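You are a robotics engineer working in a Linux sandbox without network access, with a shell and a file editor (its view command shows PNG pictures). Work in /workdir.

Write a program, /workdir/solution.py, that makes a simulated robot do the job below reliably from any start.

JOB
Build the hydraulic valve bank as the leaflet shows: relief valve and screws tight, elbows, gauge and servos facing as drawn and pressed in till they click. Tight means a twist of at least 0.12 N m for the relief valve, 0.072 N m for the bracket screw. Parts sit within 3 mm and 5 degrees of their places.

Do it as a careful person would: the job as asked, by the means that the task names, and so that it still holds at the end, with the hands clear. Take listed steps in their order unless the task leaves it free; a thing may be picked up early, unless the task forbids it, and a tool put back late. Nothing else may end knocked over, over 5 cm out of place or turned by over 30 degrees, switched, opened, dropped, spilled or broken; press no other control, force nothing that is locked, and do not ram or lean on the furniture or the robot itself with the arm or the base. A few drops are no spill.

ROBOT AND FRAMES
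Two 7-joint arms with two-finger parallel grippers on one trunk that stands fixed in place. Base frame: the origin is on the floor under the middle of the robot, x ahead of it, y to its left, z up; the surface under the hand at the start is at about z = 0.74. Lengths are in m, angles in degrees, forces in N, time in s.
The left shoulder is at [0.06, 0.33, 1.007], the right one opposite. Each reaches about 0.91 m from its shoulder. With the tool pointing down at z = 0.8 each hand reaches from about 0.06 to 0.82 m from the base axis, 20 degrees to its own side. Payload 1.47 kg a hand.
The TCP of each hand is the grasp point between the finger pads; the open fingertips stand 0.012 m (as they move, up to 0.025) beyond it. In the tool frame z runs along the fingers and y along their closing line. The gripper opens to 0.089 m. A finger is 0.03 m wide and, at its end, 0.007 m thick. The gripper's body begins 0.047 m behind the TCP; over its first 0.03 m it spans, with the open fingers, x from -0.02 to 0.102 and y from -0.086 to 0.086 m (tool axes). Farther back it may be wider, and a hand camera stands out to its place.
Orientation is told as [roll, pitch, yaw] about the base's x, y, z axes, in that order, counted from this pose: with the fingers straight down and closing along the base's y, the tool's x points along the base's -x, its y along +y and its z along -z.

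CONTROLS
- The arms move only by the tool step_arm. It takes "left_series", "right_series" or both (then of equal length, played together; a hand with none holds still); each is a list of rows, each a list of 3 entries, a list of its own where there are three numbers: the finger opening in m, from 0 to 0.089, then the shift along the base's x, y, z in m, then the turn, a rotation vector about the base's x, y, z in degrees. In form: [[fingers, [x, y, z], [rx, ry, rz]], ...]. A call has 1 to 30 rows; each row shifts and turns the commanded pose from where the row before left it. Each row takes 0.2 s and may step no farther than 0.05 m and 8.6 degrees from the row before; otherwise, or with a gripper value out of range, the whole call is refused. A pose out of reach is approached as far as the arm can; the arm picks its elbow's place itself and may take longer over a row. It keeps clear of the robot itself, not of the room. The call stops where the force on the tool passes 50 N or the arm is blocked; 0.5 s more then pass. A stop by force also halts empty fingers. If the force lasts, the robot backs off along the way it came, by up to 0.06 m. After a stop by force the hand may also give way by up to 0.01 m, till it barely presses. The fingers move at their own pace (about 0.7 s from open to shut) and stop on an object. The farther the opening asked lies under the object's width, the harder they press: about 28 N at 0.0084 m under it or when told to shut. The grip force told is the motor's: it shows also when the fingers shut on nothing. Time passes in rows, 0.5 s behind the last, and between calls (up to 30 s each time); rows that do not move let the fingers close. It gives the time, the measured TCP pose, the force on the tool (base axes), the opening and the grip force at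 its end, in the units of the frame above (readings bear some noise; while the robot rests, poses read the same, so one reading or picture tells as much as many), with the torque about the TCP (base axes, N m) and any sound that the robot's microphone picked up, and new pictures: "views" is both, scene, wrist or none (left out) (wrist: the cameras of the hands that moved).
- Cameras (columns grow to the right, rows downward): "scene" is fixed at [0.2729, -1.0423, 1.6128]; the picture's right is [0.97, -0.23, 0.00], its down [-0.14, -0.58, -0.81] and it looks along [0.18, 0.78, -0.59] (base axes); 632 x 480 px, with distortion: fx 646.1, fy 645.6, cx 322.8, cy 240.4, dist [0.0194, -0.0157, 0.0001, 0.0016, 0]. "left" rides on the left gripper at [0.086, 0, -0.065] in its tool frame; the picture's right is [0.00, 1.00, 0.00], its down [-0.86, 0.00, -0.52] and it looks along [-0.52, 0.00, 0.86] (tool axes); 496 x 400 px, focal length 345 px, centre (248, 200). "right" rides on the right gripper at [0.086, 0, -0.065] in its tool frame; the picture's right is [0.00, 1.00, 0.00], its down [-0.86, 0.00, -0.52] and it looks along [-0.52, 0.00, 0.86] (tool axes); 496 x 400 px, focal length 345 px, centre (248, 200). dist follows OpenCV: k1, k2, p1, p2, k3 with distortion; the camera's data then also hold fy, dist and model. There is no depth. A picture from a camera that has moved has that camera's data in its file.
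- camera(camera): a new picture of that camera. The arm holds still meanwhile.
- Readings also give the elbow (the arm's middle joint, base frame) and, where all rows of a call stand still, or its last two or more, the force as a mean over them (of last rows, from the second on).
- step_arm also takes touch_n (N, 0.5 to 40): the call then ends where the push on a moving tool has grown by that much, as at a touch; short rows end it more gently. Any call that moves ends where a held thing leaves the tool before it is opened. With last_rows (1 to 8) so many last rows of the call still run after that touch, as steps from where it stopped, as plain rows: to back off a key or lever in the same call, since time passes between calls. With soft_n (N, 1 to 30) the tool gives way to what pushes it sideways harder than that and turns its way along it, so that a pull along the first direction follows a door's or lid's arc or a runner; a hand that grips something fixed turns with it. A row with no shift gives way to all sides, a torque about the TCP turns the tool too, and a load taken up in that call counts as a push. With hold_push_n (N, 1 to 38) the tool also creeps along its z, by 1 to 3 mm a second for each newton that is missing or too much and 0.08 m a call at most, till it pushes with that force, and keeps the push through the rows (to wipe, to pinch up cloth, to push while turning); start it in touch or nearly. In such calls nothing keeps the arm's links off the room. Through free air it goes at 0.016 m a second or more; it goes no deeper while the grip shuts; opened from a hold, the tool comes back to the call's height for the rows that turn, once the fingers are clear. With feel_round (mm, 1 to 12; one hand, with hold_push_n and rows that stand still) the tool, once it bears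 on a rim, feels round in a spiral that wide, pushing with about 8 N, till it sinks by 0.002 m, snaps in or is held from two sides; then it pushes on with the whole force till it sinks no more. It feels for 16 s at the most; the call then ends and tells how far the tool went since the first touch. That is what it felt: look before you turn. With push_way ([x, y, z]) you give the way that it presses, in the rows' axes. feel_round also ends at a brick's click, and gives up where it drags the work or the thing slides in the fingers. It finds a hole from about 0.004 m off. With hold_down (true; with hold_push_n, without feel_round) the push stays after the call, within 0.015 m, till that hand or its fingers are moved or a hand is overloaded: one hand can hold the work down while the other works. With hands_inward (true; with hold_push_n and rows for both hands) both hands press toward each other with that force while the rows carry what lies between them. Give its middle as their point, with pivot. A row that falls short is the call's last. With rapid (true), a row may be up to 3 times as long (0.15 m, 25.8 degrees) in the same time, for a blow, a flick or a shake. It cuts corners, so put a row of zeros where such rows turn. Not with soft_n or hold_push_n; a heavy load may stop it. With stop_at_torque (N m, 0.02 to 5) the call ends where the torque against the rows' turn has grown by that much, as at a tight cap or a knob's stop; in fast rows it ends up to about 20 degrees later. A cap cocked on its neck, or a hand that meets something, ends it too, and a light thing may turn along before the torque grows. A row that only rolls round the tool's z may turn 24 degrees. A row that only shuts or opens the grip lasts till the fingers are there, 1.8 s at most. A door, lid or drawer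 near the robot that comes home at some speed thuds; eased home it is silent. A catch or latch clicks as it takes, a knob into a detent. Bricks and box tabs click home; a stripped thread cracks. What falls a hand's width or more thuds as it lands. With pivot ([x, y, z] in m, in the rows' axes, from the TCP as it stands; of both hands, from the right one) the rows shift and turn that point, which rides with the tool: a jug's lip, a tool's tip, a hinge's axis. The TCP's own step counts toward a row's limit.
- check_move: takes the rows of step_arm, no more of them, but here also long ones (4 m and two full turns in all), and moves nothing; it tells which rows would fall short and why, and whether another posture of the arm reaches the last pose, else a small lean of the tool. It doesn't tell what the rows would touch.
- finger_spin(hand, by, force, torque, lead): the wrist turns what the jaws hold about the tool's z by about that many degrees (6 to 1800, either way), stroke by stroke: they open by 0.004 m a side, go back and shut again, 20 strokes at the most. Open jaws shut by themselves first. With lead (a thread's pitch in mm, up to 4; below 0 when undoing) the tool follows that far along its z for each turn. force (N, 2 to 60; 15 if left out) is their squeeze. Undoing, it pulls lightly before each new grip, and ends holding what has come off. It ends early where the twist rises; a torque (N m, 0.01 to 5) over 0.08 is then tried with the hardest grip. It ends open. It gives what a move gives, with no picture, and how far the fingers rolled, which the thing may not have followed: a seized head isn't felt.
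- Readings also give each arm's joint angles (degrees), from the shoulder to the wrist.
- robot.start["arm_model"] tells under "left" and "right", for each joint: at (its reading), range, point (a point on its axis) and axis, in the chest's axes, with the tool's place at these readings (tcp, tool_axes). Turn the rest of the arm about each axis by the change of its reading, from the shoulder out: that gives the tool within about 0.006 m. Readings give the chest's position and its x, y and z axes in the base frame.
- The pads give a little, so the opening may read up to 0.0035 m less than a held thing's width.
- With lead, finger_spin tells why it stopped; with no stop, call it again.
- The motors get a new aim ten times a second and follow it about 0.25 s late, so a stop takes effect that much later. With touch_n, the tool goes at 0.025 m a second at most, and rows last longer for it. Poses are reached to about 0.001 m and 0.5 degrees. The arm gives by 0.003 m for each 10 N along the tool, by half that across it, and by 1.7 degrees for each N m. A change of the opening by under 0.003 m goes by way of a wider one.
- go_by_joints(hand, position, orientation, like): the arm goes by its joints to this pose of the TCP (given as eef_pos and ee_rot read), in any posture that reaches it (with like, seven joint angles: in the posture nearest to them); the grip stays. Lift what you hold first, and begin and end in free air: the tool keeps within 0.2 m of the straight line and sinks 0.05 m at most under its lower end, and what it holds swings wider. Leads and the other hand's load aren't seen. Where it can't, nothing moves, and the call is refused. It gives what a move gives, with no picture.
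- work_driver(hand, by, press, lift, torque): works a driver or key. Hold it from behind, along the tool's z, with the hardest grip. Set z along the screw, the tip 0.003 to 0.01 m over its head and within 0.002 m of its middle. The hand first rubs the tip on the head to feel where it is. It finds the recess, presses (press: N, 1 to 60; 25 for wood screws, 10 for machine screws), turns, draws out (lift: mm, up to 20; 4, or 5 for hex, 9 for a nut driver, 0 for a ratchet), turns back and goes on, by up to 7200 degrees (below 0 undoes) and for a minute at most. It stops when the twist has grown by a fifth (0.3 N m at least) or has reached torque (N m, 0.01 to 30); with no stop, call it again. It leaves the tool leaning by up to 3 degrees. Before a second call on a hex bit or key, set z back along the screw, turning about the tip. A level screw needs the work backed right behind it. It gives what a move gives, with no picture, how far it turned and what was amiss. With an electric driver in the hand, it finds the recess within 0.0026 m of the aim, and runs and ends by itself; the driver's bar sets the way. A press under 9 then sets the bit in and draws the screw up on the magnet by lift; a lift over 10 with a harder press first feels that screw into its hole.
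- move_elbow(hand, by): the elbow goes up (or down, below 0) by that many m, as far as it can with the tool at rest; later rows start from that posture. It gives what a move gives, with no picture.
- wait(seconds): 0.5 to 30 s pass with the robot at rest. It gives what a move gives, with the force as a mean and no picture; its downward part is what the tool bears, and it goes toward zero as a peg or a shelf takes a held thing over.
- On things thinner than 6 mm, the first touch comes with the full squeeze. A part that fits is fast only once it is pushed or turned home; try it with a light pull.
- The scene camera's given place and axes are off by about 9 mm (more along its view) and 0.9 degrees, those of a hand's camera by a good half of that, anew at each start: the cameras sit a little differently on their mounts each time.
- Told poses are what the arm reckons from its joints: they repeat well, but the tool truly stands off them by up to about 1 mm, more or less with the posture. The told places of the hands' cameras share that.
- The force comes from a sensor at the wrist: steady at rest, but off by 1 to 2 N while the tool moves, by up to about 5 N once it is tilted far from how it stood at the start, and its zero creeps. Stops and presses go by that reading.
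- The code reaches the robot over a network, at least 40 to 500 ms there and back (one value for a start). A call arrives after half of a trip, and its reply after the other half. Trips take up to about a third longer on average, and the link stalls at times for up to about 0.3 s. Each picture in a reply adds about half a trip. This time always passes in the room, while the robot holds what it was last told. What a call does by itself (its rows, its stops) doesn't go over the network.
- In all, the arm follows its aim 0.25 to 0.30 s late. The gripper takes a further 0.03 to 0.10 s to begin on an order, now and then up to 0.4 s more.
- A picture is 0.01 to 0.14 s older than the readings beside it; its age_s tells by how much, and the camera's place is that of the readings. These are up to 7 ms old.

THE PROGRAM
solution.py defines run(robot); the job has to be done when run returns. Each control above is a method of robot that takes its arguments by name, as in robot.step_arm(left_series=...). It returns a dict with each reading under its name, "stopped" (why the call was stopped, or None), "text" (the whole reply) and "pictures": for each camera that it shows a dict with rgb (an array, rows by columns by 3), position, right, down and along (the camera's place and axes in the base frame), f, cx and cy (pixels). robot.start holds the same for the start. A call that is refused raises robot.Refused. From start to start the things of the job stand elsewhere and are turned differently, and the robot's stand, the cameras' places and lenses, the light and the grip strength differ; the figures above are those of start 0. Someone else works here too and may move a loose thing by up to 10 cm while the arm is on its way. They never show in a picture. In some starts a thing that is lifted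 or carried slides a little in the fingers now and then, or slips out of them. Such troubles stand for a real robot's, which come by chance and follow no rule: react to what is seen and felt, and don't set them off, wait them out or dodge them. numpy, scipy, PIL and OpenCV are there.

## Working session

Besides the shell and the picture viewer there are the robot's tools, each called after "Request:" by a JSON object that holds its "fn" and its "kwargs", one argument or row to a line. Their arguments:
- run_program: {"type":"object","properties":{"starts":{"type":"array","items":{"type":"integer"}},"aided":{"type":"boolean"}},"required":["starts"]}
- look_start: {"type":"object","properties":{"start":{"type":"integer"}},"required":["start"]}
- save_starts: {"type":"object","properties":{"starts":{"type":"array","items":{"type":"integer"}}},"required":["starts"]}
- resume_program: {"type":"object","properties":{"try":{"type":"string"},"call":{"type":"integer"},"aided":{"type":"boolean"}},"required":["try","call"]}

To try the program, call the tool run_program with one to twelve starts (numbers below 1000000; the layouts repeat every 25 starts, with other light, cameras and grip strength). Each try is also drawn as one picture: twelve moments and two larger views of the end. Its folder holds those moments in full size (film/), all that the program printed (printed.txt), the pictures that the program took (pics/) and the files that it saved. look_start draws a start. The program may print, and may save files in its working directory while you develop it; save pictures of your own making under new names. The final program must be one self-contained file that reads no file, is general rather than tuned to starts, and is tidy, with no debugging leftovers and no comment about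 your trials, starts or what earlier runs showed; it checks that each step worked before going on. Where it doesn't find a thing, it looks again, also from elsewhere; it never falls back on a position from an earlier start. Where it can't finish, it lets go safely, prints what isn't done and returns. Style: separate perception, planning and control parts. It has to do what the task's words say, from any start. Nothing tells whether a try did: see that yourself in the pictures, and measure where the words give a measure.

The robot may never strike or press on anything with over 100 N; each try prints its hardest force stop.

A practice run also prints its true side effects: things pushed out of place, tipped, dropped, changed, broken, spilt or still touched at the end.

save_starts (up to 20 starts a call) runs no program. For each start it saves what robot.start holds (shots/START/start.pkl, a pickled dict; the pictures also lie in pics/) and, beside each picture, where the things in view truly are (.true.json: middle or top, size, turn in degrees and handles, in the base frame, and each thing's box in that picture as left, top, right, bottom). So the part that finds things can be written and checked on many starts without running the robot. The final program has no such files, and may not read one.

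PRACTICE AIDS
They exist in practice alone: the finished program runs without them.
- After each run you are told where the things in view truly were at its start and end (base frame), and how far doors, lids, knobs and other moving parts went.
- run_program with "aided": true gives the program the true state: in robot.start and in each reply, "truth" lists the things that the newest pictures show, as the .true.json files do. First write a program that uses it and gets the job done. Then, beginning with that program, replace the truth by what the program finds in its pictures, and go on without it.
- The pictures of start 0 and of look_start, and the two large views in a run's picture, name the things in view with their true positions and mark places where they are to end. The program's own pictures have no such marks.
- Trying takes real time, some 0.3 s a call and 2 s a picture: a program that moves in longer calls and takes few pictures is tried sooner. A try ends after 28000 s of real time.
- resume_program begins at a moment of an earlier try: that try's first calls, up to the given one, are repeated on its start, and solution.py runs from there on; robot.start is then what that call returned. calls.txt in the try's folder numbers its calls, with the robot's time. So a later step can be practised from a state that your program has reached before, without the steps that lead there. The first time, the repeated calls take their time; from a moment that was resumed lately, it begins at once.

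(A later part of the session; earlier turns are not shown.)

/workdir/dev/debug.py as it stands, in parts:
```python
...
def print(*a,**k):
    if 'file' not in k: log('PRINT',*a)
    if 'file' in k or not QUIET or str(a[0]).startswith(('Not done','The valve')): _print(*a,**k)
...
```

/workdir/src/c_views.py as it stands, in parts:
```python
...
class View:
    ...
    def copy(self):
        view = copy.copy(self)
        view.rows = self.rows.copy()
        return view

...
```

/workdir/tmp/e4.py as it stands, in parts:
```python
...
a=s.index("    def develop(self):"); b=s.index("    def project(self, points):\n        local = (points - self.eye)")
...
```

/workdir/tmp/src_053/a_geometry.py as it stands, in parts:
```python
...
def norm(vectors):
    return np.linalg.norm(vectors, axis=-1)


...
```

Request:
{"fn": "run_program", "kwargs": {
  "starts": [150,151,153,154,156,159,163,165,166,167],
  "aided": false
}}

```text
start 150: the program ran to its end; ended at 1661 s after 1061 calls; force stops 0; side effects: none; picture: runs/053_start150/film.png
truly, at the start (base frame, m): valve block middle [0.564, -0.005, 0.767], turned -96.0 degrees; valve spool middle [0.537, 0.166, 0.756], turned 146.0 degrees; shaft coupling middle [0.725, 0.225, 0.748], turned -162.0 degrees; valve spool middle [0.475, 0.078, 0.756], turned 41.0 degrees; shaft coupling middle [0.476, 0.313, 0.748], turned 82.0 degrees; valve spool middle [0.441, -0.011, 0.756], turned -161.0 degrees; shaft coupling middle [0.729, 0.261, 0.748], turned -128.0 degrees; servo plate middle [0.67, -0.013, 0.754], turned -88.0 degrees; valve servo middle [0.538, 0.255, 0.747], turned 45.0 degrees; valve servo middle [0.608, 0.338, 0.747], turned -63.0 degrees; valve servo middle [0.651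, 0.248, 0.758], turned -14.0 degrees; red elbow middle [0.409, -0.084, 0.746], turned 10.0 degrees; blue elbow middle [0.404, -0.342, 0.746], turned -90.0 degrees; pressure gauge middle [0.517, -0.307, 0.754], turned 82.0 degrees; relief valve middle [0.413, -0.196, 0.754], turned -171.0 degrees; bracket screw middle [0.559, -0.317, 0.748], turned -111.0 degrees
truly, at the end (base frame, m): valve block middle [0.565, -0.005, 0.767], turned -101.0 degrees; valve spool middle [0.568, -0.042, 0.761], turned -163.0 degrees; valve spool middle [0.581, 0.029, 0.761], turned -179.0 degrees; valve spool middle [0.575, -0.007, 0.761], turned 114.0 degrees; servo plate middle [0.583, -0.008, 0.794], turned -101.0 degrees; valve servo middle [0.588, 0.027, 0.802], turned -100.0 degrees; valve servo middle [0.582, -0.008, 0.802], turned -100.0 degrees; valve servo middle [0.575, -0.043, 0.802], turned -100.0 degrees; red elbow middle [0.544, 0.061, 0.766], turned -101.0 degrees; blue elbow middle [0.522, -0.059, 0.766], turned -101.0 degrees; pressure gauge middle [0.541, 0.021, 0.766], turned -101.0 degrees; relief valve middle [0.534, -0.02, 0.767], turned -140.0 degrees; bracket screw middle [0.599, 0.057, 0.794], turned -43.0 degrees; quick coupler middle [0.471, -0.574, 0.756], turned -100.0 degrees; lifting magnet middle [0.47, -0.675, 0.762], turned -90.0 degrees; breaker attachment middle [0.597, -0.646, 0.756], turned -35.0 degrees
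truly, parts that move: way bar (green end pushed in: it drives in; red: o slides from -5 (shut) to 5 (open) mm: 5 at the start, 5 to 5 on the way, 5 at the end
coupling 2: the part has slipped out of the fingers
coupling 2: the part has slipped out of the fingers
The valve bank is built.

start 151: the program ran to its end; ended at 2101 s after 1043 calls; force stops 0; side effects: none; picture: runs/053_start151/film.png
truly, at the start (base frame, m): valve block middle [0.601, -0.065, 0.767], turned -89.0 degrees; valve spool middle [0.613, 0.074, 0.756], turned -48.0 degrees; shaft coupling middle [0.737, 0.139, 0.748], turned -124.0 degrees; valve spool middle [0.588, 0.269, 0.756], turned 43.0 degrees; shaft coupling middle [0.718, 0.098, 0.748], turned -119.0 degrees; valve spool middle [0.654, 0.289, 0.756], turned 118.0 degrees; shaft coupling middle [0.799, 0.044, 0.748], turned 81.0 degrees; servo plate middle [0.715, -0.041, 0.754], turned -66.0 degrees; valve servo middle [0.501, -0.063, 0.747], turned -166.0 degrees; valve servo middle [0.492, 0.04, 0.747], turned -50.0 degrees; valve servo middle [0.625, 0.322, 0.747], turned -86.0 degrees; red elbow middle [0.623, -0.395, 0.746], turned 10.0 degrees; blue elbow middle [0.471, -0.15, 0.746], turned 80.0 degrees; pressure gauge middle [0.509, -0.334, 0.754], turned 115.0 degrees; relief valve middle [0.649, -0.28, 0.754], turned -83.0 degrees; bracket screw middle [0.513, -0.433, 0.748], turned -116.0 degrees
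truly, at the end (base frame, m): valve block middle [0.6, -0.066, 0.767], turned -91.0 degrees; valve spool middle [0.61, -0.03, 0.761], turned 122.0 degrees; servo plate middle [0.617, -0.066, 0.794], turned -91.0 degrees; valve servo middle [0.616, -0.066, 0.802], turned -91.0 degrees; valve servo middle [0.616, -0.102, 0.802], turned -90.0 degrees; valve servo middle [0.617, -0.03, 0.802], turned -91.0 degrees; red elbow middle [0.568, -0.004, 0.766], turned -90.0 degrees; blue elbow middle [0.566, -0.126, 0.766], turned -91.0 degrees; pressure gauge middle [0.572, -0.044, 0.766], turned -91.0 degrees; relief valve middle [0.571, -0.086, 0.767], turned -83.0 degrees; bracket screw middle [0.623, 0.001, 0.794], turned 14.0 degrees; quick coupler middle [0.521, -0.624, 0.756], turned -100.0 degrees; lifting magnet middle [0.52, -0.725, 0.762], turned -90.0 degrees; breaker attachment middle [0.647, -0.696, 0.756], turned -35.0 degrees
The valve bank is built.

start 153: the program ran to its end; ended at 1687 s after 967 calls; force stops 0; side effects: none; picture: runs/053_start153/film.png
truly, at the start (base frame, m): valve block middle [0.547, -0.017, 0.767], turned -89.0 degrees; valve spool middle [0.443, 0.344, 0.756], turned -5.0 degrees; shaft coupling middle [0.423, -0.047, 0.748], turned -35.0 degrees; valve spool middle [0.398, 0.317, 0.756], turned 160.0 degrees; shaft coupling middle [0.494, 0.408, 0.748], turned -48.0 degrees; valve spool middle [0.413, 0.005, 0.756], turned 102.0 degrees; shaft coupling middle [0.627, 0.083, 0.748], turned 134.0 degrees; servo plate middle [0.67, -0.034, 0.754], turned -89.0 degrees; valve servo middle [0.721, 0.277, 0.747], turned -148.0 degrees; valve servo middle [0.456, 0.103, 0.747], turned -27.0 degrees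; valve servo middle [0.614, 0.373, 0.747], turned 169.0 degrees; red elbow middle [0.629, -0.133, 0.746], turned 38.0 degrees; blue elbow middle [0.417, -0.266, 0.746], turned -132.0 degrees; pressure gauge middle [0.458, -0.111, 0.754], turned -65.0 degrees; relief valve middle [0.47, -0.028, 0.754], turned 137.0 degrees; bracket screw middle [0.747, 0.071, 0.748], turned -161.0 degrees
truly, at the end (base frame, m): valve block middle [0.546, -0.023, 0.767], turned -92.0 degrees; valve spool middle [0.554, -0.06, 0.761], turned -51.0 degrees; shaft coupling middle [0.555, -0.024, 0.78], turned -129.0 degrees; valve spool middle [0.555, -0.024, 0.761], turned -64.0 degrees; shaft coupling middle [0.555, -0.06, 0.78], turned -142.0 degrees; valve spool middle [0.556, 0.012, 0.761], turned -111.0 degrees; shaft coupling middle [0.556, 0.012, 0.78], turned 173.0 degrees; servo plate middle [0.563, -0.024, 0.794], turned -92.0 degrees; valve servo middle [0.562, -0.024, 0.802], turned -92.0 degrees; valve servo middle [0.561, -0.06, 0.802], turned -92.0 degrees; valve servo middle [0.563, 0.012, 0.802], turned -92.0 degrees; red elbow middle [0.514, 0.038, 0.766], turned -92.0 degrees; blue elbow middle [0.511, -0.084, 0.766], turned -92.0 degrees; pressure gauge middle [0.518, -0.002, 0.766], turned -91.0 degrees; relief valve middle [0.517, -0.044, 0.767], turned 148.0 degrees; quick coupler middle [0.471, -0.574, 0.756], turned -100.0 degrees
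The valve bank is built.

start 154: the program ran to its end; ended at 1744 s after 999 calls; force stops 0; side effects: none; picture: runs/053_start154/film.png
truly, at the start (base frame, m): valve block middle [0.666, -0.036, 0.767], turned -91.0 degrees; valve spool middle [0.778, 0.231, 0.756], turned 156.0 degrees; shaft coupling middle [0.58, 0.395, 0.748], turned -47.0 degrees; valve spool middle [0.667, 0.112, 0.756], turned 162.0 degrees; shaft coupling middle [0.832, 0.14, 0.748], turned -171.0 degrees; valve spool middle [0.51, 0.28, 0.756], turned 0.0 degrees; shaft coupling middle [0.714, 0.077, 0.748], turned -100.0 degrees; servo plate middle [0.797, 0.032, 0.754], turned -92.0 degrees; valve servo middle [0.647, 0.351, 0.747], turned -65.0 degrees; valve servo middle [0.512, 0.179, 0.747], turned -172.0 degrees; valve servo middle [0.574, 0.026, 0.747], turned -39.0 degrees; red elbow middle [0.538, -0.074, 0.746], turned -124.0 degrees; blue elbow middle [0.676, -0.274, 0.746], turned -134.0 degrees; pressure gauge middle [0.552, -0.041, 0.754], turned -1.0 degrees; relief valve middle [0.576, -0.34, 0.754], turned -59.0 degrees; bracket screw middle [0.516, 0.094, 0.748], turned 37.0 degrees
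truly, at the end (base frame, m): valve block middle [0.658, -0.038, 0.767], turned -96.0 degrees; valve spool middle [0.667, -0.038, 0.761], turned 114.0 degrees; shaft coupling middle [0.664, -0.074, 0.78], turned -119.0 degrees; valve spool middle [0.671, -0.003, 0.761], turned 158.0 degrees; shaft coupling middle [0.667, -0.038, 0.78], turned 147.0 degrees; valve spool middle [0.664, -0.074, 0.761], turned -39.0 degrees; shaft coupling middle [0.671, -0.003, 0.78], turned 15.0 degrees; servo plate middle [0.675, -0.039, 0.794], turned -96.0 degrees; valve servo middle [0.678, -0.003, 0.802], turned -96.0 degrees; valve servo middle [0.674, -0.039, 0.802], turned -96.0 degrees; valve servo middle [0.67, -0.075, 0.802], turned -96.0 degrees; red elbow middle [0.631, 0.026, 0.766], turned -95.0 degrees; blue elbow middle [0.619, -0.095, 0.766], turned -96.0 degrees; pressure gauge middle [0.632, -0.014, 0.766], turned -96.0 degrees; relief valve middle [0.628, -0.056, 0.767], turned 7.0 degrees; bracket screw middle [0.686, 0.027, 0.794], turned 41.0 degrees
The valve bank is built.

start 156: the program ran to its end; ended at 2097 s after 1087 calls; force stops 0; side effects: none; picture: runs/053_start156/film.png
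truly, at the start (base frame, m): valve block middle [0.65, -0.005, 0.767], turned -78.0 degrees; valve spool middle [0.793, 0.225, 0.756], turned 67.0 degrees; shaft coupling middle [0.579, 0.325, 0.748], turned -83.0 degrees; valve spool middle [0.498, 0.271, 0.756], turned 104.0 degrees; shaft coupling middle [0.519, -0.09, 0.748], turned -74.0 degrees; valve spool middle [0.54, 0.01, 0.756], turned 47.0 degrees; shaft coupling middle [0.603, 0.112, 0.748], turned 145.0 degrees; servo plate middle [0.796, 0.014, 0.754], turned -68.0 degrees; valve servo middle [0.542, 0.097, 0.747], turned -99.0 degrees; valve servo middle [0.642, 0.168, 0.747], turned -136.0 degrees; valve servo middle [0.707, 0.354, 0.747], turned -92.0 degrees; red elbow middle [0.81, -0.106, 0.746], turned -174.0 degrees; blue elbow middle [0.618, -0.132, 0.746], turned 28.0 degrees; pressure gauge middle [0.539, -0.154, 0.754], turned 123.0 degrees; relief valve middle [0.53, -0.046, 0.754], turned 155.0 degrees; bracket screw middle [0.61, -0.371, 0.748], turned -100.0 degrees
truly, at the end (base frame, m): valve block middle [0.65, -0.006, 0.767], turned -80.0 degrees; valve spool middle [0.652, 0.031, 0.761], turned -165.0 degrees; servo plate middle [0.667, -0.003, 0.794], turned -80.0 degrees; valve servo middle [0.672, -0.039, 0.802], turned -80.0 degrees; valve servo middle [0.666, -0.003, 0.802], turned -80.0 degrees; valve servo middle [0.66, 0.032, 0.802], turned -80.0 degrees; red elbow middle [0.606, 0.049, 0.766], turned -80.0 degrees; blue elbow middle [0.628, -0.072, 0.766], turned -79.0 degrees; pressure gauge middle [0.618, 0.01, 0.766], turned -80.0 degrees; relief valve middle [0.625, -0.031, 0.767], turned 99.0 degrees; bracket screw middle [0.659, 0.064, 0.794], turned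 -13.0 degrees; quick coupler middle [0.571, -0.574, 0.756], turned -100.0 degrees; lifting magnet middle [0.57, -0.675, 0.762], turned -90.0 degrees; breaker attachment middle [0.697, -0.646, 0.756], turned -35.0 degrees
truly, parts that move: way bar (green end pushed in: it drives in; red: o slides from -5 (shut) to 5 (open) mm: 5 at the start, 5 to 5 on the way, 5 at the end; electric cross screwdriver shaft turns from 0 (shut) to 360 (open) degrees: 0 at the start, 0 to 0 on the way, 0 at the end
servo plate: the fingers did not shut squarely on the part
servo plate: the fingers did not shut squarely on the part
The valve bank is built.

start 159: the program ran to its end; ended at 1829 s after 1113 calls; force stops 0; side effects: none; picture: runs/053_start159/film.png
truly, at the start (base frame, m): valve block middle [0.608, -0.08, 0.767], turned -87.0 degrees; valve spool middle [0.522, -0.026, 0.756], turned 27.0 degrees; shaft coupling middle [0.542, 0.235, 0.748], turned 152.0 degrees; valve spool middle [0.54, -0.149, 0.756], turned -174.0 degrees; shaft coupling middle [0.58, 0.148, 0.748], turned 147.0 degrees; valve spool middle [0.528, 0.029, 0.756], turned -78.0 degrees; shaft coupling middle [0.47, 0.121, 0.748], turned 93.0 degrees; servo plate middle [0.723, -0.097, 0.754], turned -93.0 degrees; valve servo middle [0.589, 0.056, 0.747], turned 145.0 degrees; valve servo middle [0.761, 0.114, 0.747], turned -179.0 degrees; valve servo middle [0.778, 0.026, 0.747], turned -97.0 degrees; red elbow middle [0.632, -0.351, 0.746], turned -170.0 degrees; blue elbow middle [0.593, -0.397, 0.746], turned -176.0 degrees; pressure gauge middle [0.7, -0.21, 0.754], turned -119.0 degrees; relief valve middle [0.765, -0.215, 0.754], turned -15.0 degrees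; bracket screw middle [0.497, -0.469, 0.748], turned -57.0 degrees
truly, at the end (base frame, m): valve block middle [0.605, -0.082, 0.767], turned -89.0 degrees; valve spool middle [0.614, -0.046, 0.761], turned -138.0 degrees; servo plate middle [0.622, -0.082, 0.794], turned -89.0 degrees; valve servo middle [0.622, -0.118, 0.802], turned -89.0 degrees; valve servo middle [0.621, -0.082, 0.802], turned -89.0 degrees; valve servo middle [0.621, -0.046, 0.802], turned -89.0 degrees; red elbow middle [0.571, -0.022, 0.766], turned -89.0 degrees; blue elbow middle [0.573, -0.144, 0.766], turned -89.0 degrees; pressure gauge middle [0.576, -0.061, 0.766], turned -88.0 degrees; relief valve middle [0.577, -0.103, 0.767], turned -96.0 degrees; bracket screw middle [0.626, -0.015, 0.794], turned -23.0 degrees; quick coupler middle [0.521, -0.674, 0.756], turned -100.0 degrees; lifting magnet middle [0.52, -0.775, 0.762], turned -90.0 degrees; breaker attachment middle [0.647, -0.746, 0.756], turned -35.0 degrees; fitting block middle [0.52, -0.32, 0.751], turned -90.0 degrees
The valve bank is built.

start 163: the program ran to its end; ended at 2025 s after 1052 calls; force stops 0; side effects: none; picture: runs/053_start163/film.png
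truly, at the start (base frame, m): valve block middle [0.602, 0.015, 0.767], turned -86.0 degrees; valve spool middle [0.601, 0.258, 0.747], turned -104.0 degrees; shaft coupling middle [0.773, 0.069, 0.748], turned -6.0 degrees; valve spool middle [0.67, 0.353, 0.756], turned -39.0 degrees; shaft coupling middle [0.488, 0.127, 0.748], turned 43.0 degrees; valve spool middle [0.581, 0.136, 0.756], turned -5.0 degrees; shaft coupling middle [0.735, 0.115, 0.748], turned 153.0 degrees; servo plate middle [0.705, -0.037, 0.754], turned -98.0 degrees; valve servo middle [0.757, 0.199, 0.747], turned -1.0 degrees; valve servo middle [0.785, 0.315, 0.747], turned -118.0 degrees; valve servo middle [0.481, 0.035, 0.747], turned 40.0 degrees; red elbow middle [0.506, -0.368, 0.746], turned -70.0 degrees; blue elbow middle [0.48, -0.01, 0.746], turned 65.0 degrees; pressure gauge middle [0.564, -0.258, 0.754], turned 177.0 degrees; relief valve middle [0.503, -0.12, 0.754], turned 106.0 degrees; bracket screw middle [0.45, -0.098, 0.748], turned -161.0 degrees
truly, at the end (base frame, m): valve block middle [0.603, 0.007, 0.767], turned -90.0 degrees; valve spool middle [0.612, 0.007, 0.761], turned -167.0 degrees; valve spool middle [0.612, 0.043, 0.761], turned -144.0 degrees; shaft coupling middle [0.612, 0.043, 0.78], turned 49.0 degrees; servo plate middle [0.62, 0.007, 0.794], turned -90.0 degrees; valve servo middle [0.619, 0.007, 0.802], turned -90.0 degrees; valve servo middle [0.619, 0.043, 0.802], turned -90.0 degrees; valve servo middle [0.619, -0.029, 0.802], turned -90.0 degrees; red elbow middle [0.57, 0.068, 0.766], turned -90.0 degrees; pressure gauge middle [0.574, 0.028, 0.766], turned -90.0 degrees; relief valve middle [0.574, -0.014, 0.767], turned 114.0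 degrees; bracket screw middle [0.624, 0.074, 0.794], turned 165.0 degrees; quick coupler middle [0.521, -0.574, 0.756], turned -100.0 degrees; lifting magnet middle [0.52, -0.675, 0.762], turned -90.0 degrees; breaker attachment middle [0.647, -0.646, 0.756], turned -35.0 degrees
spool 3: the spool is not where it was
bracket screw 1: the bracket screw is not where it was
The valve bank is built.

start 165: the program ran to its end; ended at 1924 s after 1168 calls; force stops 0; side effects: none; picture: runs/053_start165/film.png
truly, at the start (base frame, m): valve block middle [0.554, 0.0, 0.767], turned -90.0 degrees; valve spool middle [0.399, -0.012, 0.756], turned -32.0 degrees; shaft coupling middle [0.542, 0.323, 0.748], turned -156.0 degrees; valve spool middle [0.412, 0.332, 0.756], turned -84.0 degrees; shaft coupling middle [0.594, -0.119, 0.748], turned -18.0 degrees; valve spool middle [0.475, 0.022, 0.756], turned -144.0 degrees; shaft coupling middle [0.65, 0.101, 0.748], turned -121.0 degrees; servo plate middle [0.677, -0.011, 0.754], turned -82.0 degrees; valve servo middle [0.421, 0.083, 0.747], turned 25.0 degrees; valve servo middle [0.574, 0.113, 0.747], turned -69.0 degrees; valve servo middle [0.551, 0.221, 0.747], turned -49.0 degrees; red elbow middle [0.6, -0.188, 0.746], turned -14.0 degrees; blue elbow middle [0.471, -0.323, 0.746], turned 85.0 degrees; pressure gauge middle [0.398, -0.218, 0.754], turned -154.0 degrees; relief valve middle [0.486, -0.064, 0.754], turned -177.0 degrees; bracket screw middle [0.67, 0.149, 0.748], turned -46.0 degrees
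truly, at the end (base frame, m): valve block middle [0.554, -0.001, 0.767], turned -91.0 degrees; servo plate middle [0.571, -0.001, 0.794], turned -91.0 degrees; valve servo middle [0.569, -0.037, 0.802], turned -91.0 degrees; valve servo middle [0.57, 0.035, 0.802], turned -91.0 degrees; valve servo middle [0.57, -0.001, 0.802], turned -91.0 degrees; red elbow middle [0.522, 0.061, 0.766], turned -90.0 degrees; blue elbow middle [0.52, -0.061, 0.766], turned -91.0 degrees; pressure gauge middle [0.526, 0.021, 0.766], turned -91.0 degrees; relief valve middle [0.525, -0.021, 0.767], turned -153.0 degrees; bracket screw middle [0.576, 0.066, 0.794], turned 86.0 degrees; quick coupler middle [0.471, -0.574, 0.756], turned -100.0 degrees; lifting magnet middle [0.47, -0.675, 0.762], turned -90.0 degrees; breaker attachment middle [0.597, -0.646, 0.756], turned -35.0 degrees
gauge: the gauge is not where it was
The valve bank is built.

start 166: the program ran to its end; ended at 1810 s after 1073 calls; force stops 0; side effects: none; picture: runs/053_start166/film.png
truly, at the start (base frame, m): valve block middle [0.54, -0.069, 0.767], turned -93.0 degrees; valve spool middle [0.477, 0.045, 0.756], turned 22.0 degrees; shaft coupling middle [0.557, 0.215, 0.748], turned 84.0 degrees; valve spool middle [0.67, 0.161, 0.756], turned 129.0 degrees; shaft coupling middle [0.426, 0.008, 0.748], turned -9.0 degrees; valve spool middle [0.49, 0.311, 0.756], turned -107.0 degrees; shaft coupling middle [0.446, -0.082, 0.748], turned -140.0 degrees; servo plate middle [0.665, -0.03, 0.754], turned -71.0 degrees; valve servo middle [0.422, 0.322, 0.747], turned 145.0 degrees; valve servo middle [0.61, 0.309, 0.747], turned -176.0 degrees; valve servo middle [0.623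, -0.245, 0.747], turned 50.0 degrees; red elbow middle [0.569, -0.183, 0.747], turned -94.0 degrees; blue elbow middle [0.418, -0.347, 0.746], turned 11.0 degrees; pressure gauge middle [0.457, -0.404, 0.754], turned 158.0 degrees; relief valve middle [0.462, -0.133, 0.754], turned -148.0 degrees; bracket screw middle [0.42, -0.029, 0.748], turned 8.0 degrees
truly, at the end (base frame, m): valve block middle [0.541, -0.072, 0.767], turned -95.0 degrees; valve spool middle [0.553, -0.037, 0.761], turned -162.0 degrees; shaft coupling middle [0.547, -0.108, 0.78], turned 151.0 degrees; valve spool middle [0.55, -0.073, 0.761], turned -135.0 degrees; shaft coupling middle [0.55, -0.073, 0.78], turned 4.0 degrees; valve spool middle [0.547, -0.109, 0.761], turned -34.0 degrees; shaft coupling middle [0.553, -0.037, 0.78], turned 22.0 degrees; servo plate middle [0.558, -0.073, 0.794], turned -95.0 degrees; valve servo middle [0.56, -0.037, 0.802], turned -95.0 degrees; valve servo middle [0.557, -0.073, 0.802], turned -95.0 degrees; valve servo middle [0.554, -0.109, 0.802], turned -95.0 degrees; red elbow middle [0.513, -0.008, 0.766], turned -95.0 degrees; blue elbow middle [0.502, -0.13, 0.766], turned -95.0 degrees; pressure gauge middle [0.514, -0.049, 0.766], turned -96.0 degrees; relief valve middle [0.51, -0.09, 0.767], turned -139.0 degrees; bracket screw middle [0.568, -0.007, 0.794], turned -4.0 degrees
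bracket screw 2: the bracket screw is not where it was
The valve bank is built.

start 167: the program ran to its end; ended at 1580 s after 977 calls; force stops 0; side effects: none; picture: runs/053_start167/film.png
truly, at the start (base frame, m): valve block middle [0.558, 0.068, 0.767], turned -102.0 degrees; valve spool middle [0.663, 0.327, 0.756], turned -85.0 degrees; shaft coupling middle [0.672, 0.189, 0.748], turned 89.0 degrees; valve spool middle [0.714, 0.157, 0.756], turned -170.0 degrees; shaft coupling middle [0.717, 0.398, 0.748], turned -17.0 degrees; valve spool middle [0.433, 0.105, 0.756], turned -56.0 degrees; shaft coupling middle [0.417, 0.258, 0.748], turned -58.0 degrees; servo plate middle [0.694, 0.052, 0.754], turned -89.0 degrees; valve servo middle [0.595, 0.232, 0.767], turned 71.0 degrees; valve servo middle [0.502, 0.426, 0.747], turned -13.0 degrees; valve servo middle [0.71, 0.265, 0.747], turned -77.0 degrees; red elbow middle [0.469, -0.009, 0.746], turned 47.0 degrees; blue elbow middle [0.592, -0.184, 0.746], turned -128.0 degrees; pressure gauge middle [0.714, -0.066, 0.754], turned 83.0 degrees; relief valve middle [0.492, -0.31, 0.754], turned -40.0 degrees; bracket screw middle [0.454, -0.06, 0.748], turned -111.0 degrees
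truly, at the end (base frame, m): valve block middle [0.558, 0.061, 0.767], turned -105.0 degrees; servo plate middle [0.575, 0.057, 0.794], turned -105.0 degrees; valve servo middle [0.565, 0.022, 0.802], turned -105.0 degrees; valve servo middle [0.584, 0.092, 0.802], turned -105.0 degrees; valve servo middle [0.574, 0.057, 0.802], turned -105.0 degrees; red elbow middle [0.542, 0.129, 0.766], turned -104.0 degrees; blue elbow middle [0.51, 0.011, 0.766], turned -106.0 degrees; pressure gauge middle [0.536, 0.089, 0.766], turned -105.0 degrees; relief valve middle [0.525, 0.048, 0.767], turned -1.0 degrees; bracket screw middle [0.596, 0.12, 0.794], turned 111.0 degrees; lifting magnet middle [0.47, -0.625, 0.762], turned -90.0 degrees; quick coupler middle [0.471, -0.524, 0.756], turned -100.0 degrees; breaker attachment middle [0.597, -0.596, 0.756], turned -35.0 degrees
spool 1: the part has slipped out of the fingers
bracket screw 1: the part has slipped out of the fingers
The valve bank is built.
```

```bash
cd /workdir && ls runs/053_start150 runs/053_start150/film && head -c 600 runs/053_start150/calls.txt && ls tmp/*leaf* leaf* 2>/dev/null; cp solution.py tmp/solution_053.py
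```

```text
runs/053_start150:
calls.txt
film
film.png
pics
printed.txt
solution.py

runs/053_start150/film:
00_0s.png
01_46s.png
02_104s.png
03_169s.png
04_266s.png
05_376s.png
06_598s.png
07_791s.png
08_978s.png
09_1204s.png
10_1406s.png
11_1661s.png
1 1.2 s step_arm
2 3.4 s go_by_joints
3 5.5 s go_by_joints
4 7.1 s step_arm
5 8.2 s step_arm
6 11.8 s go_by_joints
7 12.9 s step_arm
8 14.4 s go_by_joints
9 15.6 s step_arm
10 15.7 s camera
11 16.9 s step_arm
12 16.9 s camera
13 18.1 s step_arm
14 18.2 s camera
15 18.9 s camera
16 21.2 s go_by_joints
17 21.3 s camera
18 23.0 s go_by_joints
19 23.0 s camera
20 24.5 s go_by_joints
21 24.5 s camera
22 26.7 s go_by_joints
23 26.7 s camera
24 29.2 s go_by_joints
25 29.3 s camera
26 31.8 s go_by_joints
27 31.9 s camera
28 33.6 s go_by_joints
29 33.7 s camera
30 35.3 s go_by_joints
31 35.3 s camera
3
```

View /workdir/runs/053_start153/film.png

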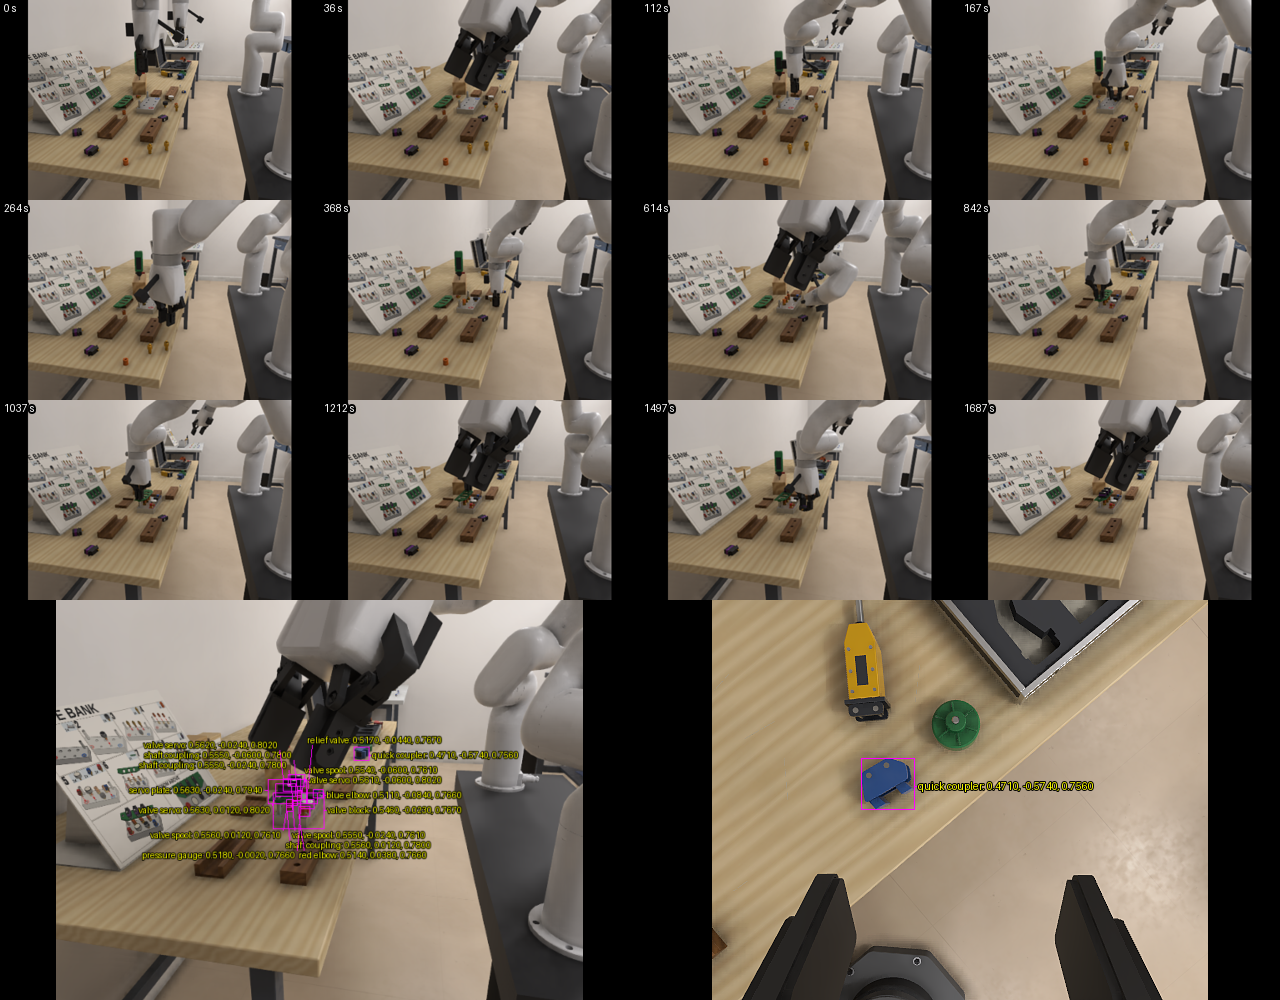

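```bash
cd /workdir && cmp solution.py runs/053_start150/solution.py && echo same && ls runs/053_start150/pics | tail -4 && ls runs/053_start150/pics | wc -l && cat runs/053_start150/pics/$(ls runs/053_start150/pics | grep json | tail -1) | head -c 600; ls tmp | grep -i leaf; ls | head -30
```

```text
same
992_left.json
992_left.png
994_left.json
994_left.png
402
{"position": [0.5608, -0.1269, 0.9356], "right": [-0.983, 0.1837, -0.0035], "down": [0.1551, 0.8405, 0.5191], "along": [0.0984, 0.5098, -0.8547], "f": 345.2, "cx": 248.0, "cy": 200.0, "age_s": 0.044}NOTES.md
dev
pics
runs
shots
solution.py
src
start0
tmp
```

```bash
cd /workdir && cat > tmp/ends.py <<'EOF'
import glob,json,re,sys,cv2,numpy as np
run=sys.argv[1]; ims=[]
for d in sorted(glob.glob(f'runs/{run}_start*')):
    fs=sorted(glob.glob(d+'/pics/*_left.png')+glob.glob(d+'/pics/*_right.png'),key=lambda f:int(f.split('/')[-1].split('_')[0]))
    im=cv2.imread(fs[-1]); cv2.putText(im,d[-3:],(5,25),0,0.8,(0,0,255),2); ims.append(cv2.resize(im,(480,387)))
for k in range(0,len(ims),6):
    part=ims[k:k+6]; part+=[np.zeros_like(ims[0])]*(-len(part)%3)
    cv2.imwrite(f'tmp/end{k//6}.png',np.vstack([np.hstack(part[i:i+3]) for i in range(0,len(part),3)]))
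EOF
python tmp/ends.py 053
```

```text
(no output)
```

View /workdir/tmp/end0.png

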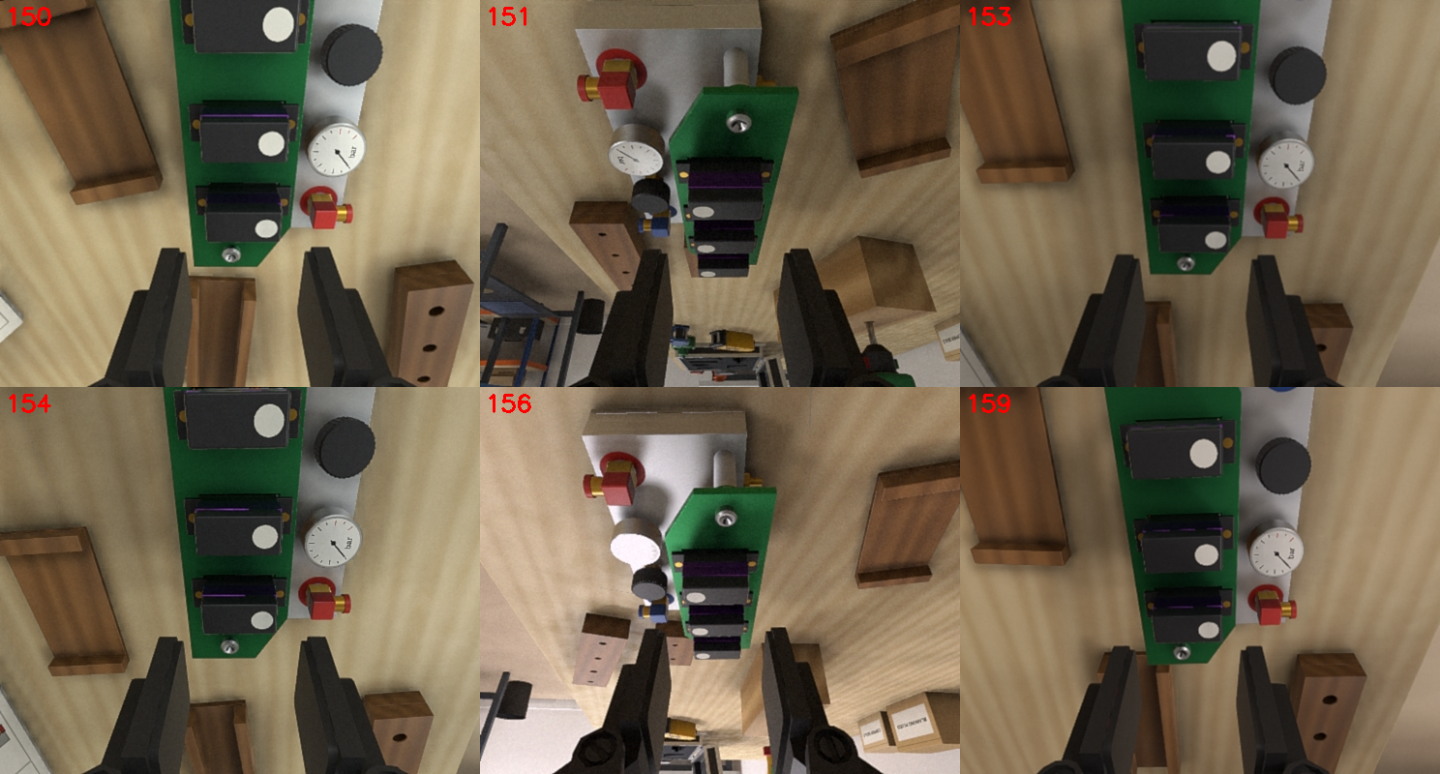

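View /workdir/tmp/end1.png

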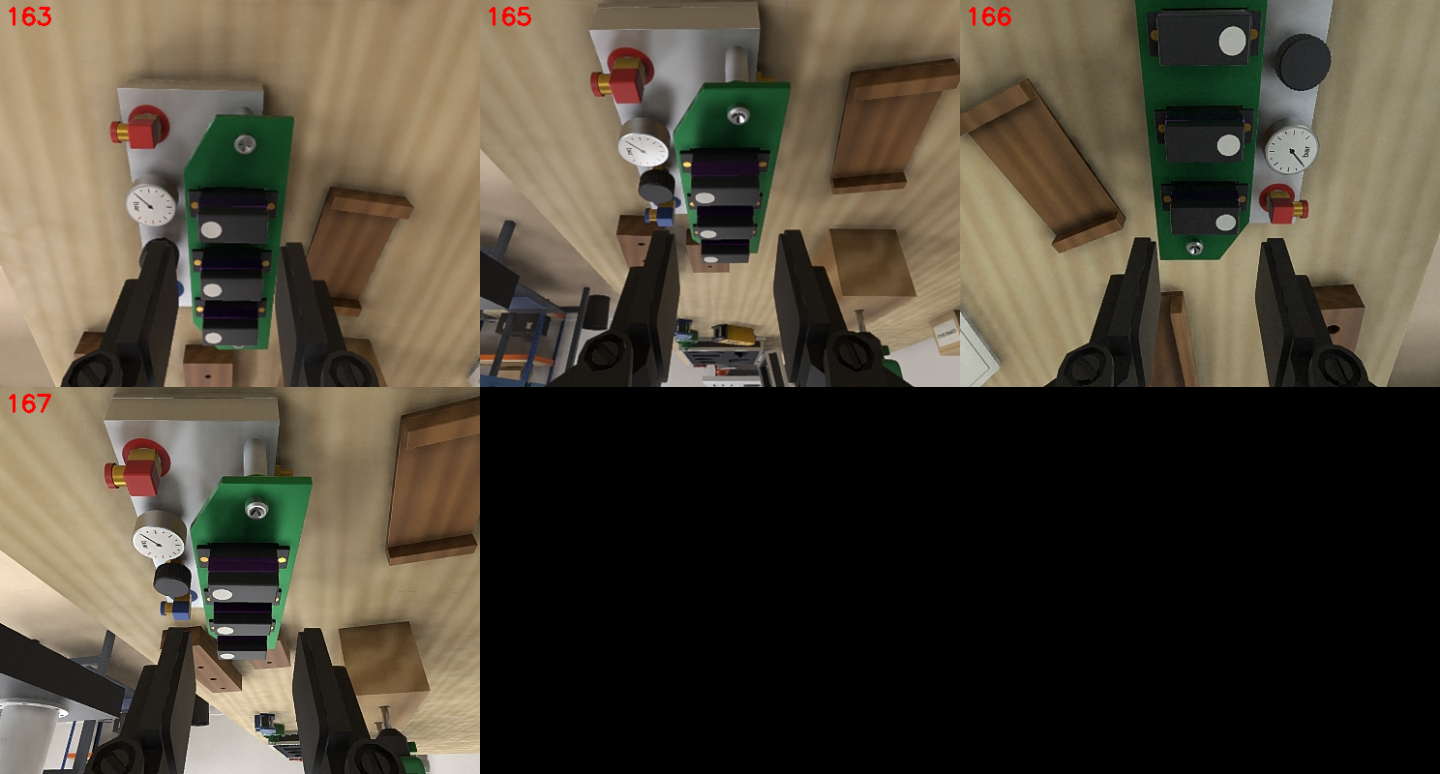

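```bash
cd /workdir && cat > tmp/meas.py <<'EOF'
import numpy as np
# block x,y,yaw ; parts (name,x,y,z,yaw) as reported at the end of each try
D={
150:((565,-5,-101),"sp 568 -42 761 0;sp 581 29 761 0;sp 575 -7 761 0;pl 583 -8 794 -101;sv 588 27 802 -100;sv 582 -8 802 -100;sv 575 -43 802 -100;re 544 61 766 -101;bl 522 -59 766 -101;ga 541 21 766 -101;rv 534 -20 767 0;sc 599 57 794 0"),
151:((600,-66,-91),"sp 610 -30 761 0;pl 617 -66 794 -91;sv 616 -66 802 -91;sv 616 -102 802 -90;sv 617 -30 802 -91;re 568 -4 766 -90;bl 566 -126 766 -91;ga 572 -44 766 -91;rv 571 -86 767 0;sc 623 1 794 0"),
153:((546,-23,-92),"sp 554 -60 761 0;co 555 -24 780 0;sp 555 -24 761 0;co 555 -60 780 0;sp 556 12 761 0;co 556 12 780 0;pl 563 -24 794 -92;sv 562 -24 802 -92;sv 561 -60 802 -92;sv 563 12 802 -92;re 514 38 766 -92;bl 511 -84 766 -92;ga 518 -2 766 -91;rv 517 -44 767 0"),
154:((658,-38,-96),"sp 667 -38 761 0;co 664 -74 780 0;sp 671 -3 761 0;co 667 -38 780 0;sp 664 -74 761 0;co 671 -3 780 0;pl 675 -39 794 -96;sv 678 -3 802 -96;sv 674 -39 802 -96;sv 670 -75 802 -96;re 631 26 766 -95;bl 619 -95 766 -96;ga 632 -14 766 -96;rv 628 -56 767 0;sc 686 27 794 0"),
156:((650,-6,-80),"sp 652 31 761 0;pl 667 -3 794 -80;sv 672 -39 802 -80;sv 666 -3 802 -80;sv 660 32 802 -80;re 606 49 766 -80;bl 628 -72 766 -79;ga 618 10 766 -80;rv 625 -31 767 0;sc 659 64 794 0"),
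159:((605,-82,-89),"sp 614 -46 761 0;pl 622 -82 794 -89;sv 622 -118 802 -89;sv 621 -82 802 -89;sv 621 -46 802 -89;re 571 -22 766 -89;bl 573 -144 766 -89;ga 576 -61 766 -88;rv 577 -103 767 0;sc 626 -15 794 0"),
163:((603,7,-90),"sp 612 7 761 0;sp 612 43 761 0;co 612 43 780 0;pl 620 7 794 -90;sv 619 7 802 -90;sv 619 43 802 -90;sv 619 -29 802 -90;re 570 68 766 -90;ga 574 28 766 -90;rv 574 -14 767 0;sc 624 74 794 0"),
165:((554,-1,-91),"pl 571 -1 794 -91;sv 569 -37 802 -91;sv 570 35 802 -91;sv 570 -1 802 -91;re 522 61 766 -90;bl 520 -61 766 -91;ga 526 21 766 -91;rv 525 -21 767 0;sc 576 66 794 0"),
166:((541,-72,-95),"sp 553 -37 761 0;co 547 -108 780 0;sp 550 -73 761 0;co 550 -73 780 0;sp 547 -109 761 0;co 553 -37 780 0;pl 558 -73 794 -95;sv 560 -37 802 -95;sv 557 -73 802 -95;sv 554 -109 802 -95;re 513 -8 766 -95;bl 502 -130 766 -95;ga 514 -49 766 -96;rv 510 -90 767 0;sc 568 -7 794 0"),
167:((558,61,-105),"pl 575 57 794 -105;sv 565 22 802 -105;sv 584 92 802 -105;sv 574 57 802 -105;re 542 129 766 -104;bl 510 11 766 -106;ga 536 89 766 -105;rv 525 48 767 0;sc 596 120 794 0")}
N={'sp':([-36,0,36],38,761),'co':([-36,0,36],38,780),'pl':([0],45.8,794),'sv':([-36,0,36],45.2,802),'re':([-61],-4.55,766),'bl':([61],-4.55,766),'ga':([-21],0,766),'rv':([21],0,767),'sc':([-67,67],50,794)}
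for s,((bx,by,ya),t) in D.items():
    c,n=np.cos(np.radians(ya)),np.sin(np.radians(ya)); e=[];a=[]
    for p in t.split(';'):
        k,x,y,z,w=p.split(); x,y=float(x)-bx,float(y)-by; u,v=c*x+n*y,-n*x+c*y+28.5
        e.append(min(np.linalg.norm([u-q,v-N[k][1],float(z)-N[k][2]]) for q in N[k][0]))
        if k in('pl','sv','re','bl','ga'): a.append(abs(float(w)-ya))
    print(s,len(e),'worst mm %.1f'%max(e),'worst deg',max(a))
EOF
python tmp/meas.py; ls runs | head -20 | tr '\n' ' '; ls pics | head; ls tmp/*.png | head -30 | tr '\n' ' '
```

```text
150 12 worst mm 1.2 worst deg 1.0
151 10 worst mm 0.8 worst deg 1.0
153 14 worst mm 1.6 worst deg 1.0
154 15 worst mm 1.1 worst deg 1.0
156 10 worst mm 1.1 worst deg 1.0
159 10 worst mm 0.8 worst deg 1.0
163 11 worst mm 0.7 worst deg 0.0
165 9 worst mm 1.4 worst deg 1.0
166 15 worst mm 1.0 worst deg 1.0
167 9 worst mm 0.8 worst deg 1.0
002_start1 004_start0 005_start1 006_start1 006_start3 006_start7 007_start7 008_start7 009_start7 010_start7 011_start7 012_start7 013_start7 014_start7 015_start7 016_start7 017_start7 018_start7 019_start7 020_start0 tmp/a.png tmp/area0.png tmp/area11.png tmp/area12.png tmp/area13.png tmp/area14.png tmp/area15.png tmp/area16.png tmp/area17.png tmp/area19.png tmp/area20.png tmp/area23.png tmp/area24.png tmp/area4.png tmp/area8.png tmp/b.png tmp/c.png tmp/end0.png tmp/end1.png tmp/f0.png tmp/f15.png tmp/m0.png tmp/m1.png tmp/m2.png tmp/m3.png tmp/m4.png tmp/n0.png tmp/n15.png tmp/n19.png tmp/s0.png 
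```

```bash
cd /workdir && cat > tmp/ends2.py <<'EOF'
# for each try: the picture after each screw's tightening (the first camera call after a long run of calls without one)
import glob,sys,cv2,numpy as np
run=sys.argv[1]; ims=[]
for d in sorted(glob.glob(f'runs/{run}_start*')):
    fs=sorted(glob.glob(d+'/pics/*_left.png')+glob.glob(d+'/pics/*_right.png'),key=lambda f:int(f.split('/')[-1].split('_')[0]))
    ns=[int(f.split('/')[-1].split('_')[0]) for f in fs]
    after=[i for i in range(1,len(ns)) if ns[i]-ns[i-1]>100][-2:]
    for i in after:
        im=cv2.imread(fs[i])[:330,40:456].copy(); cv2.putText(im,f'{d[-3:]} #{ns[i]}',(5,25),0,0.8,(0,0,255),2); ims.append(cv2.resize(im,(360,286)))
ims+=[np.zeros_like(ims[0])]*(-len(ims)%4)
cv2.imwrite('tmp/a.png',np.vstack([np.hstack(ims[i:i+4]) for i in range(0,len(ims),4)]))
EOF
python tmp/ends2.py 053
```

```text
(no output)
```

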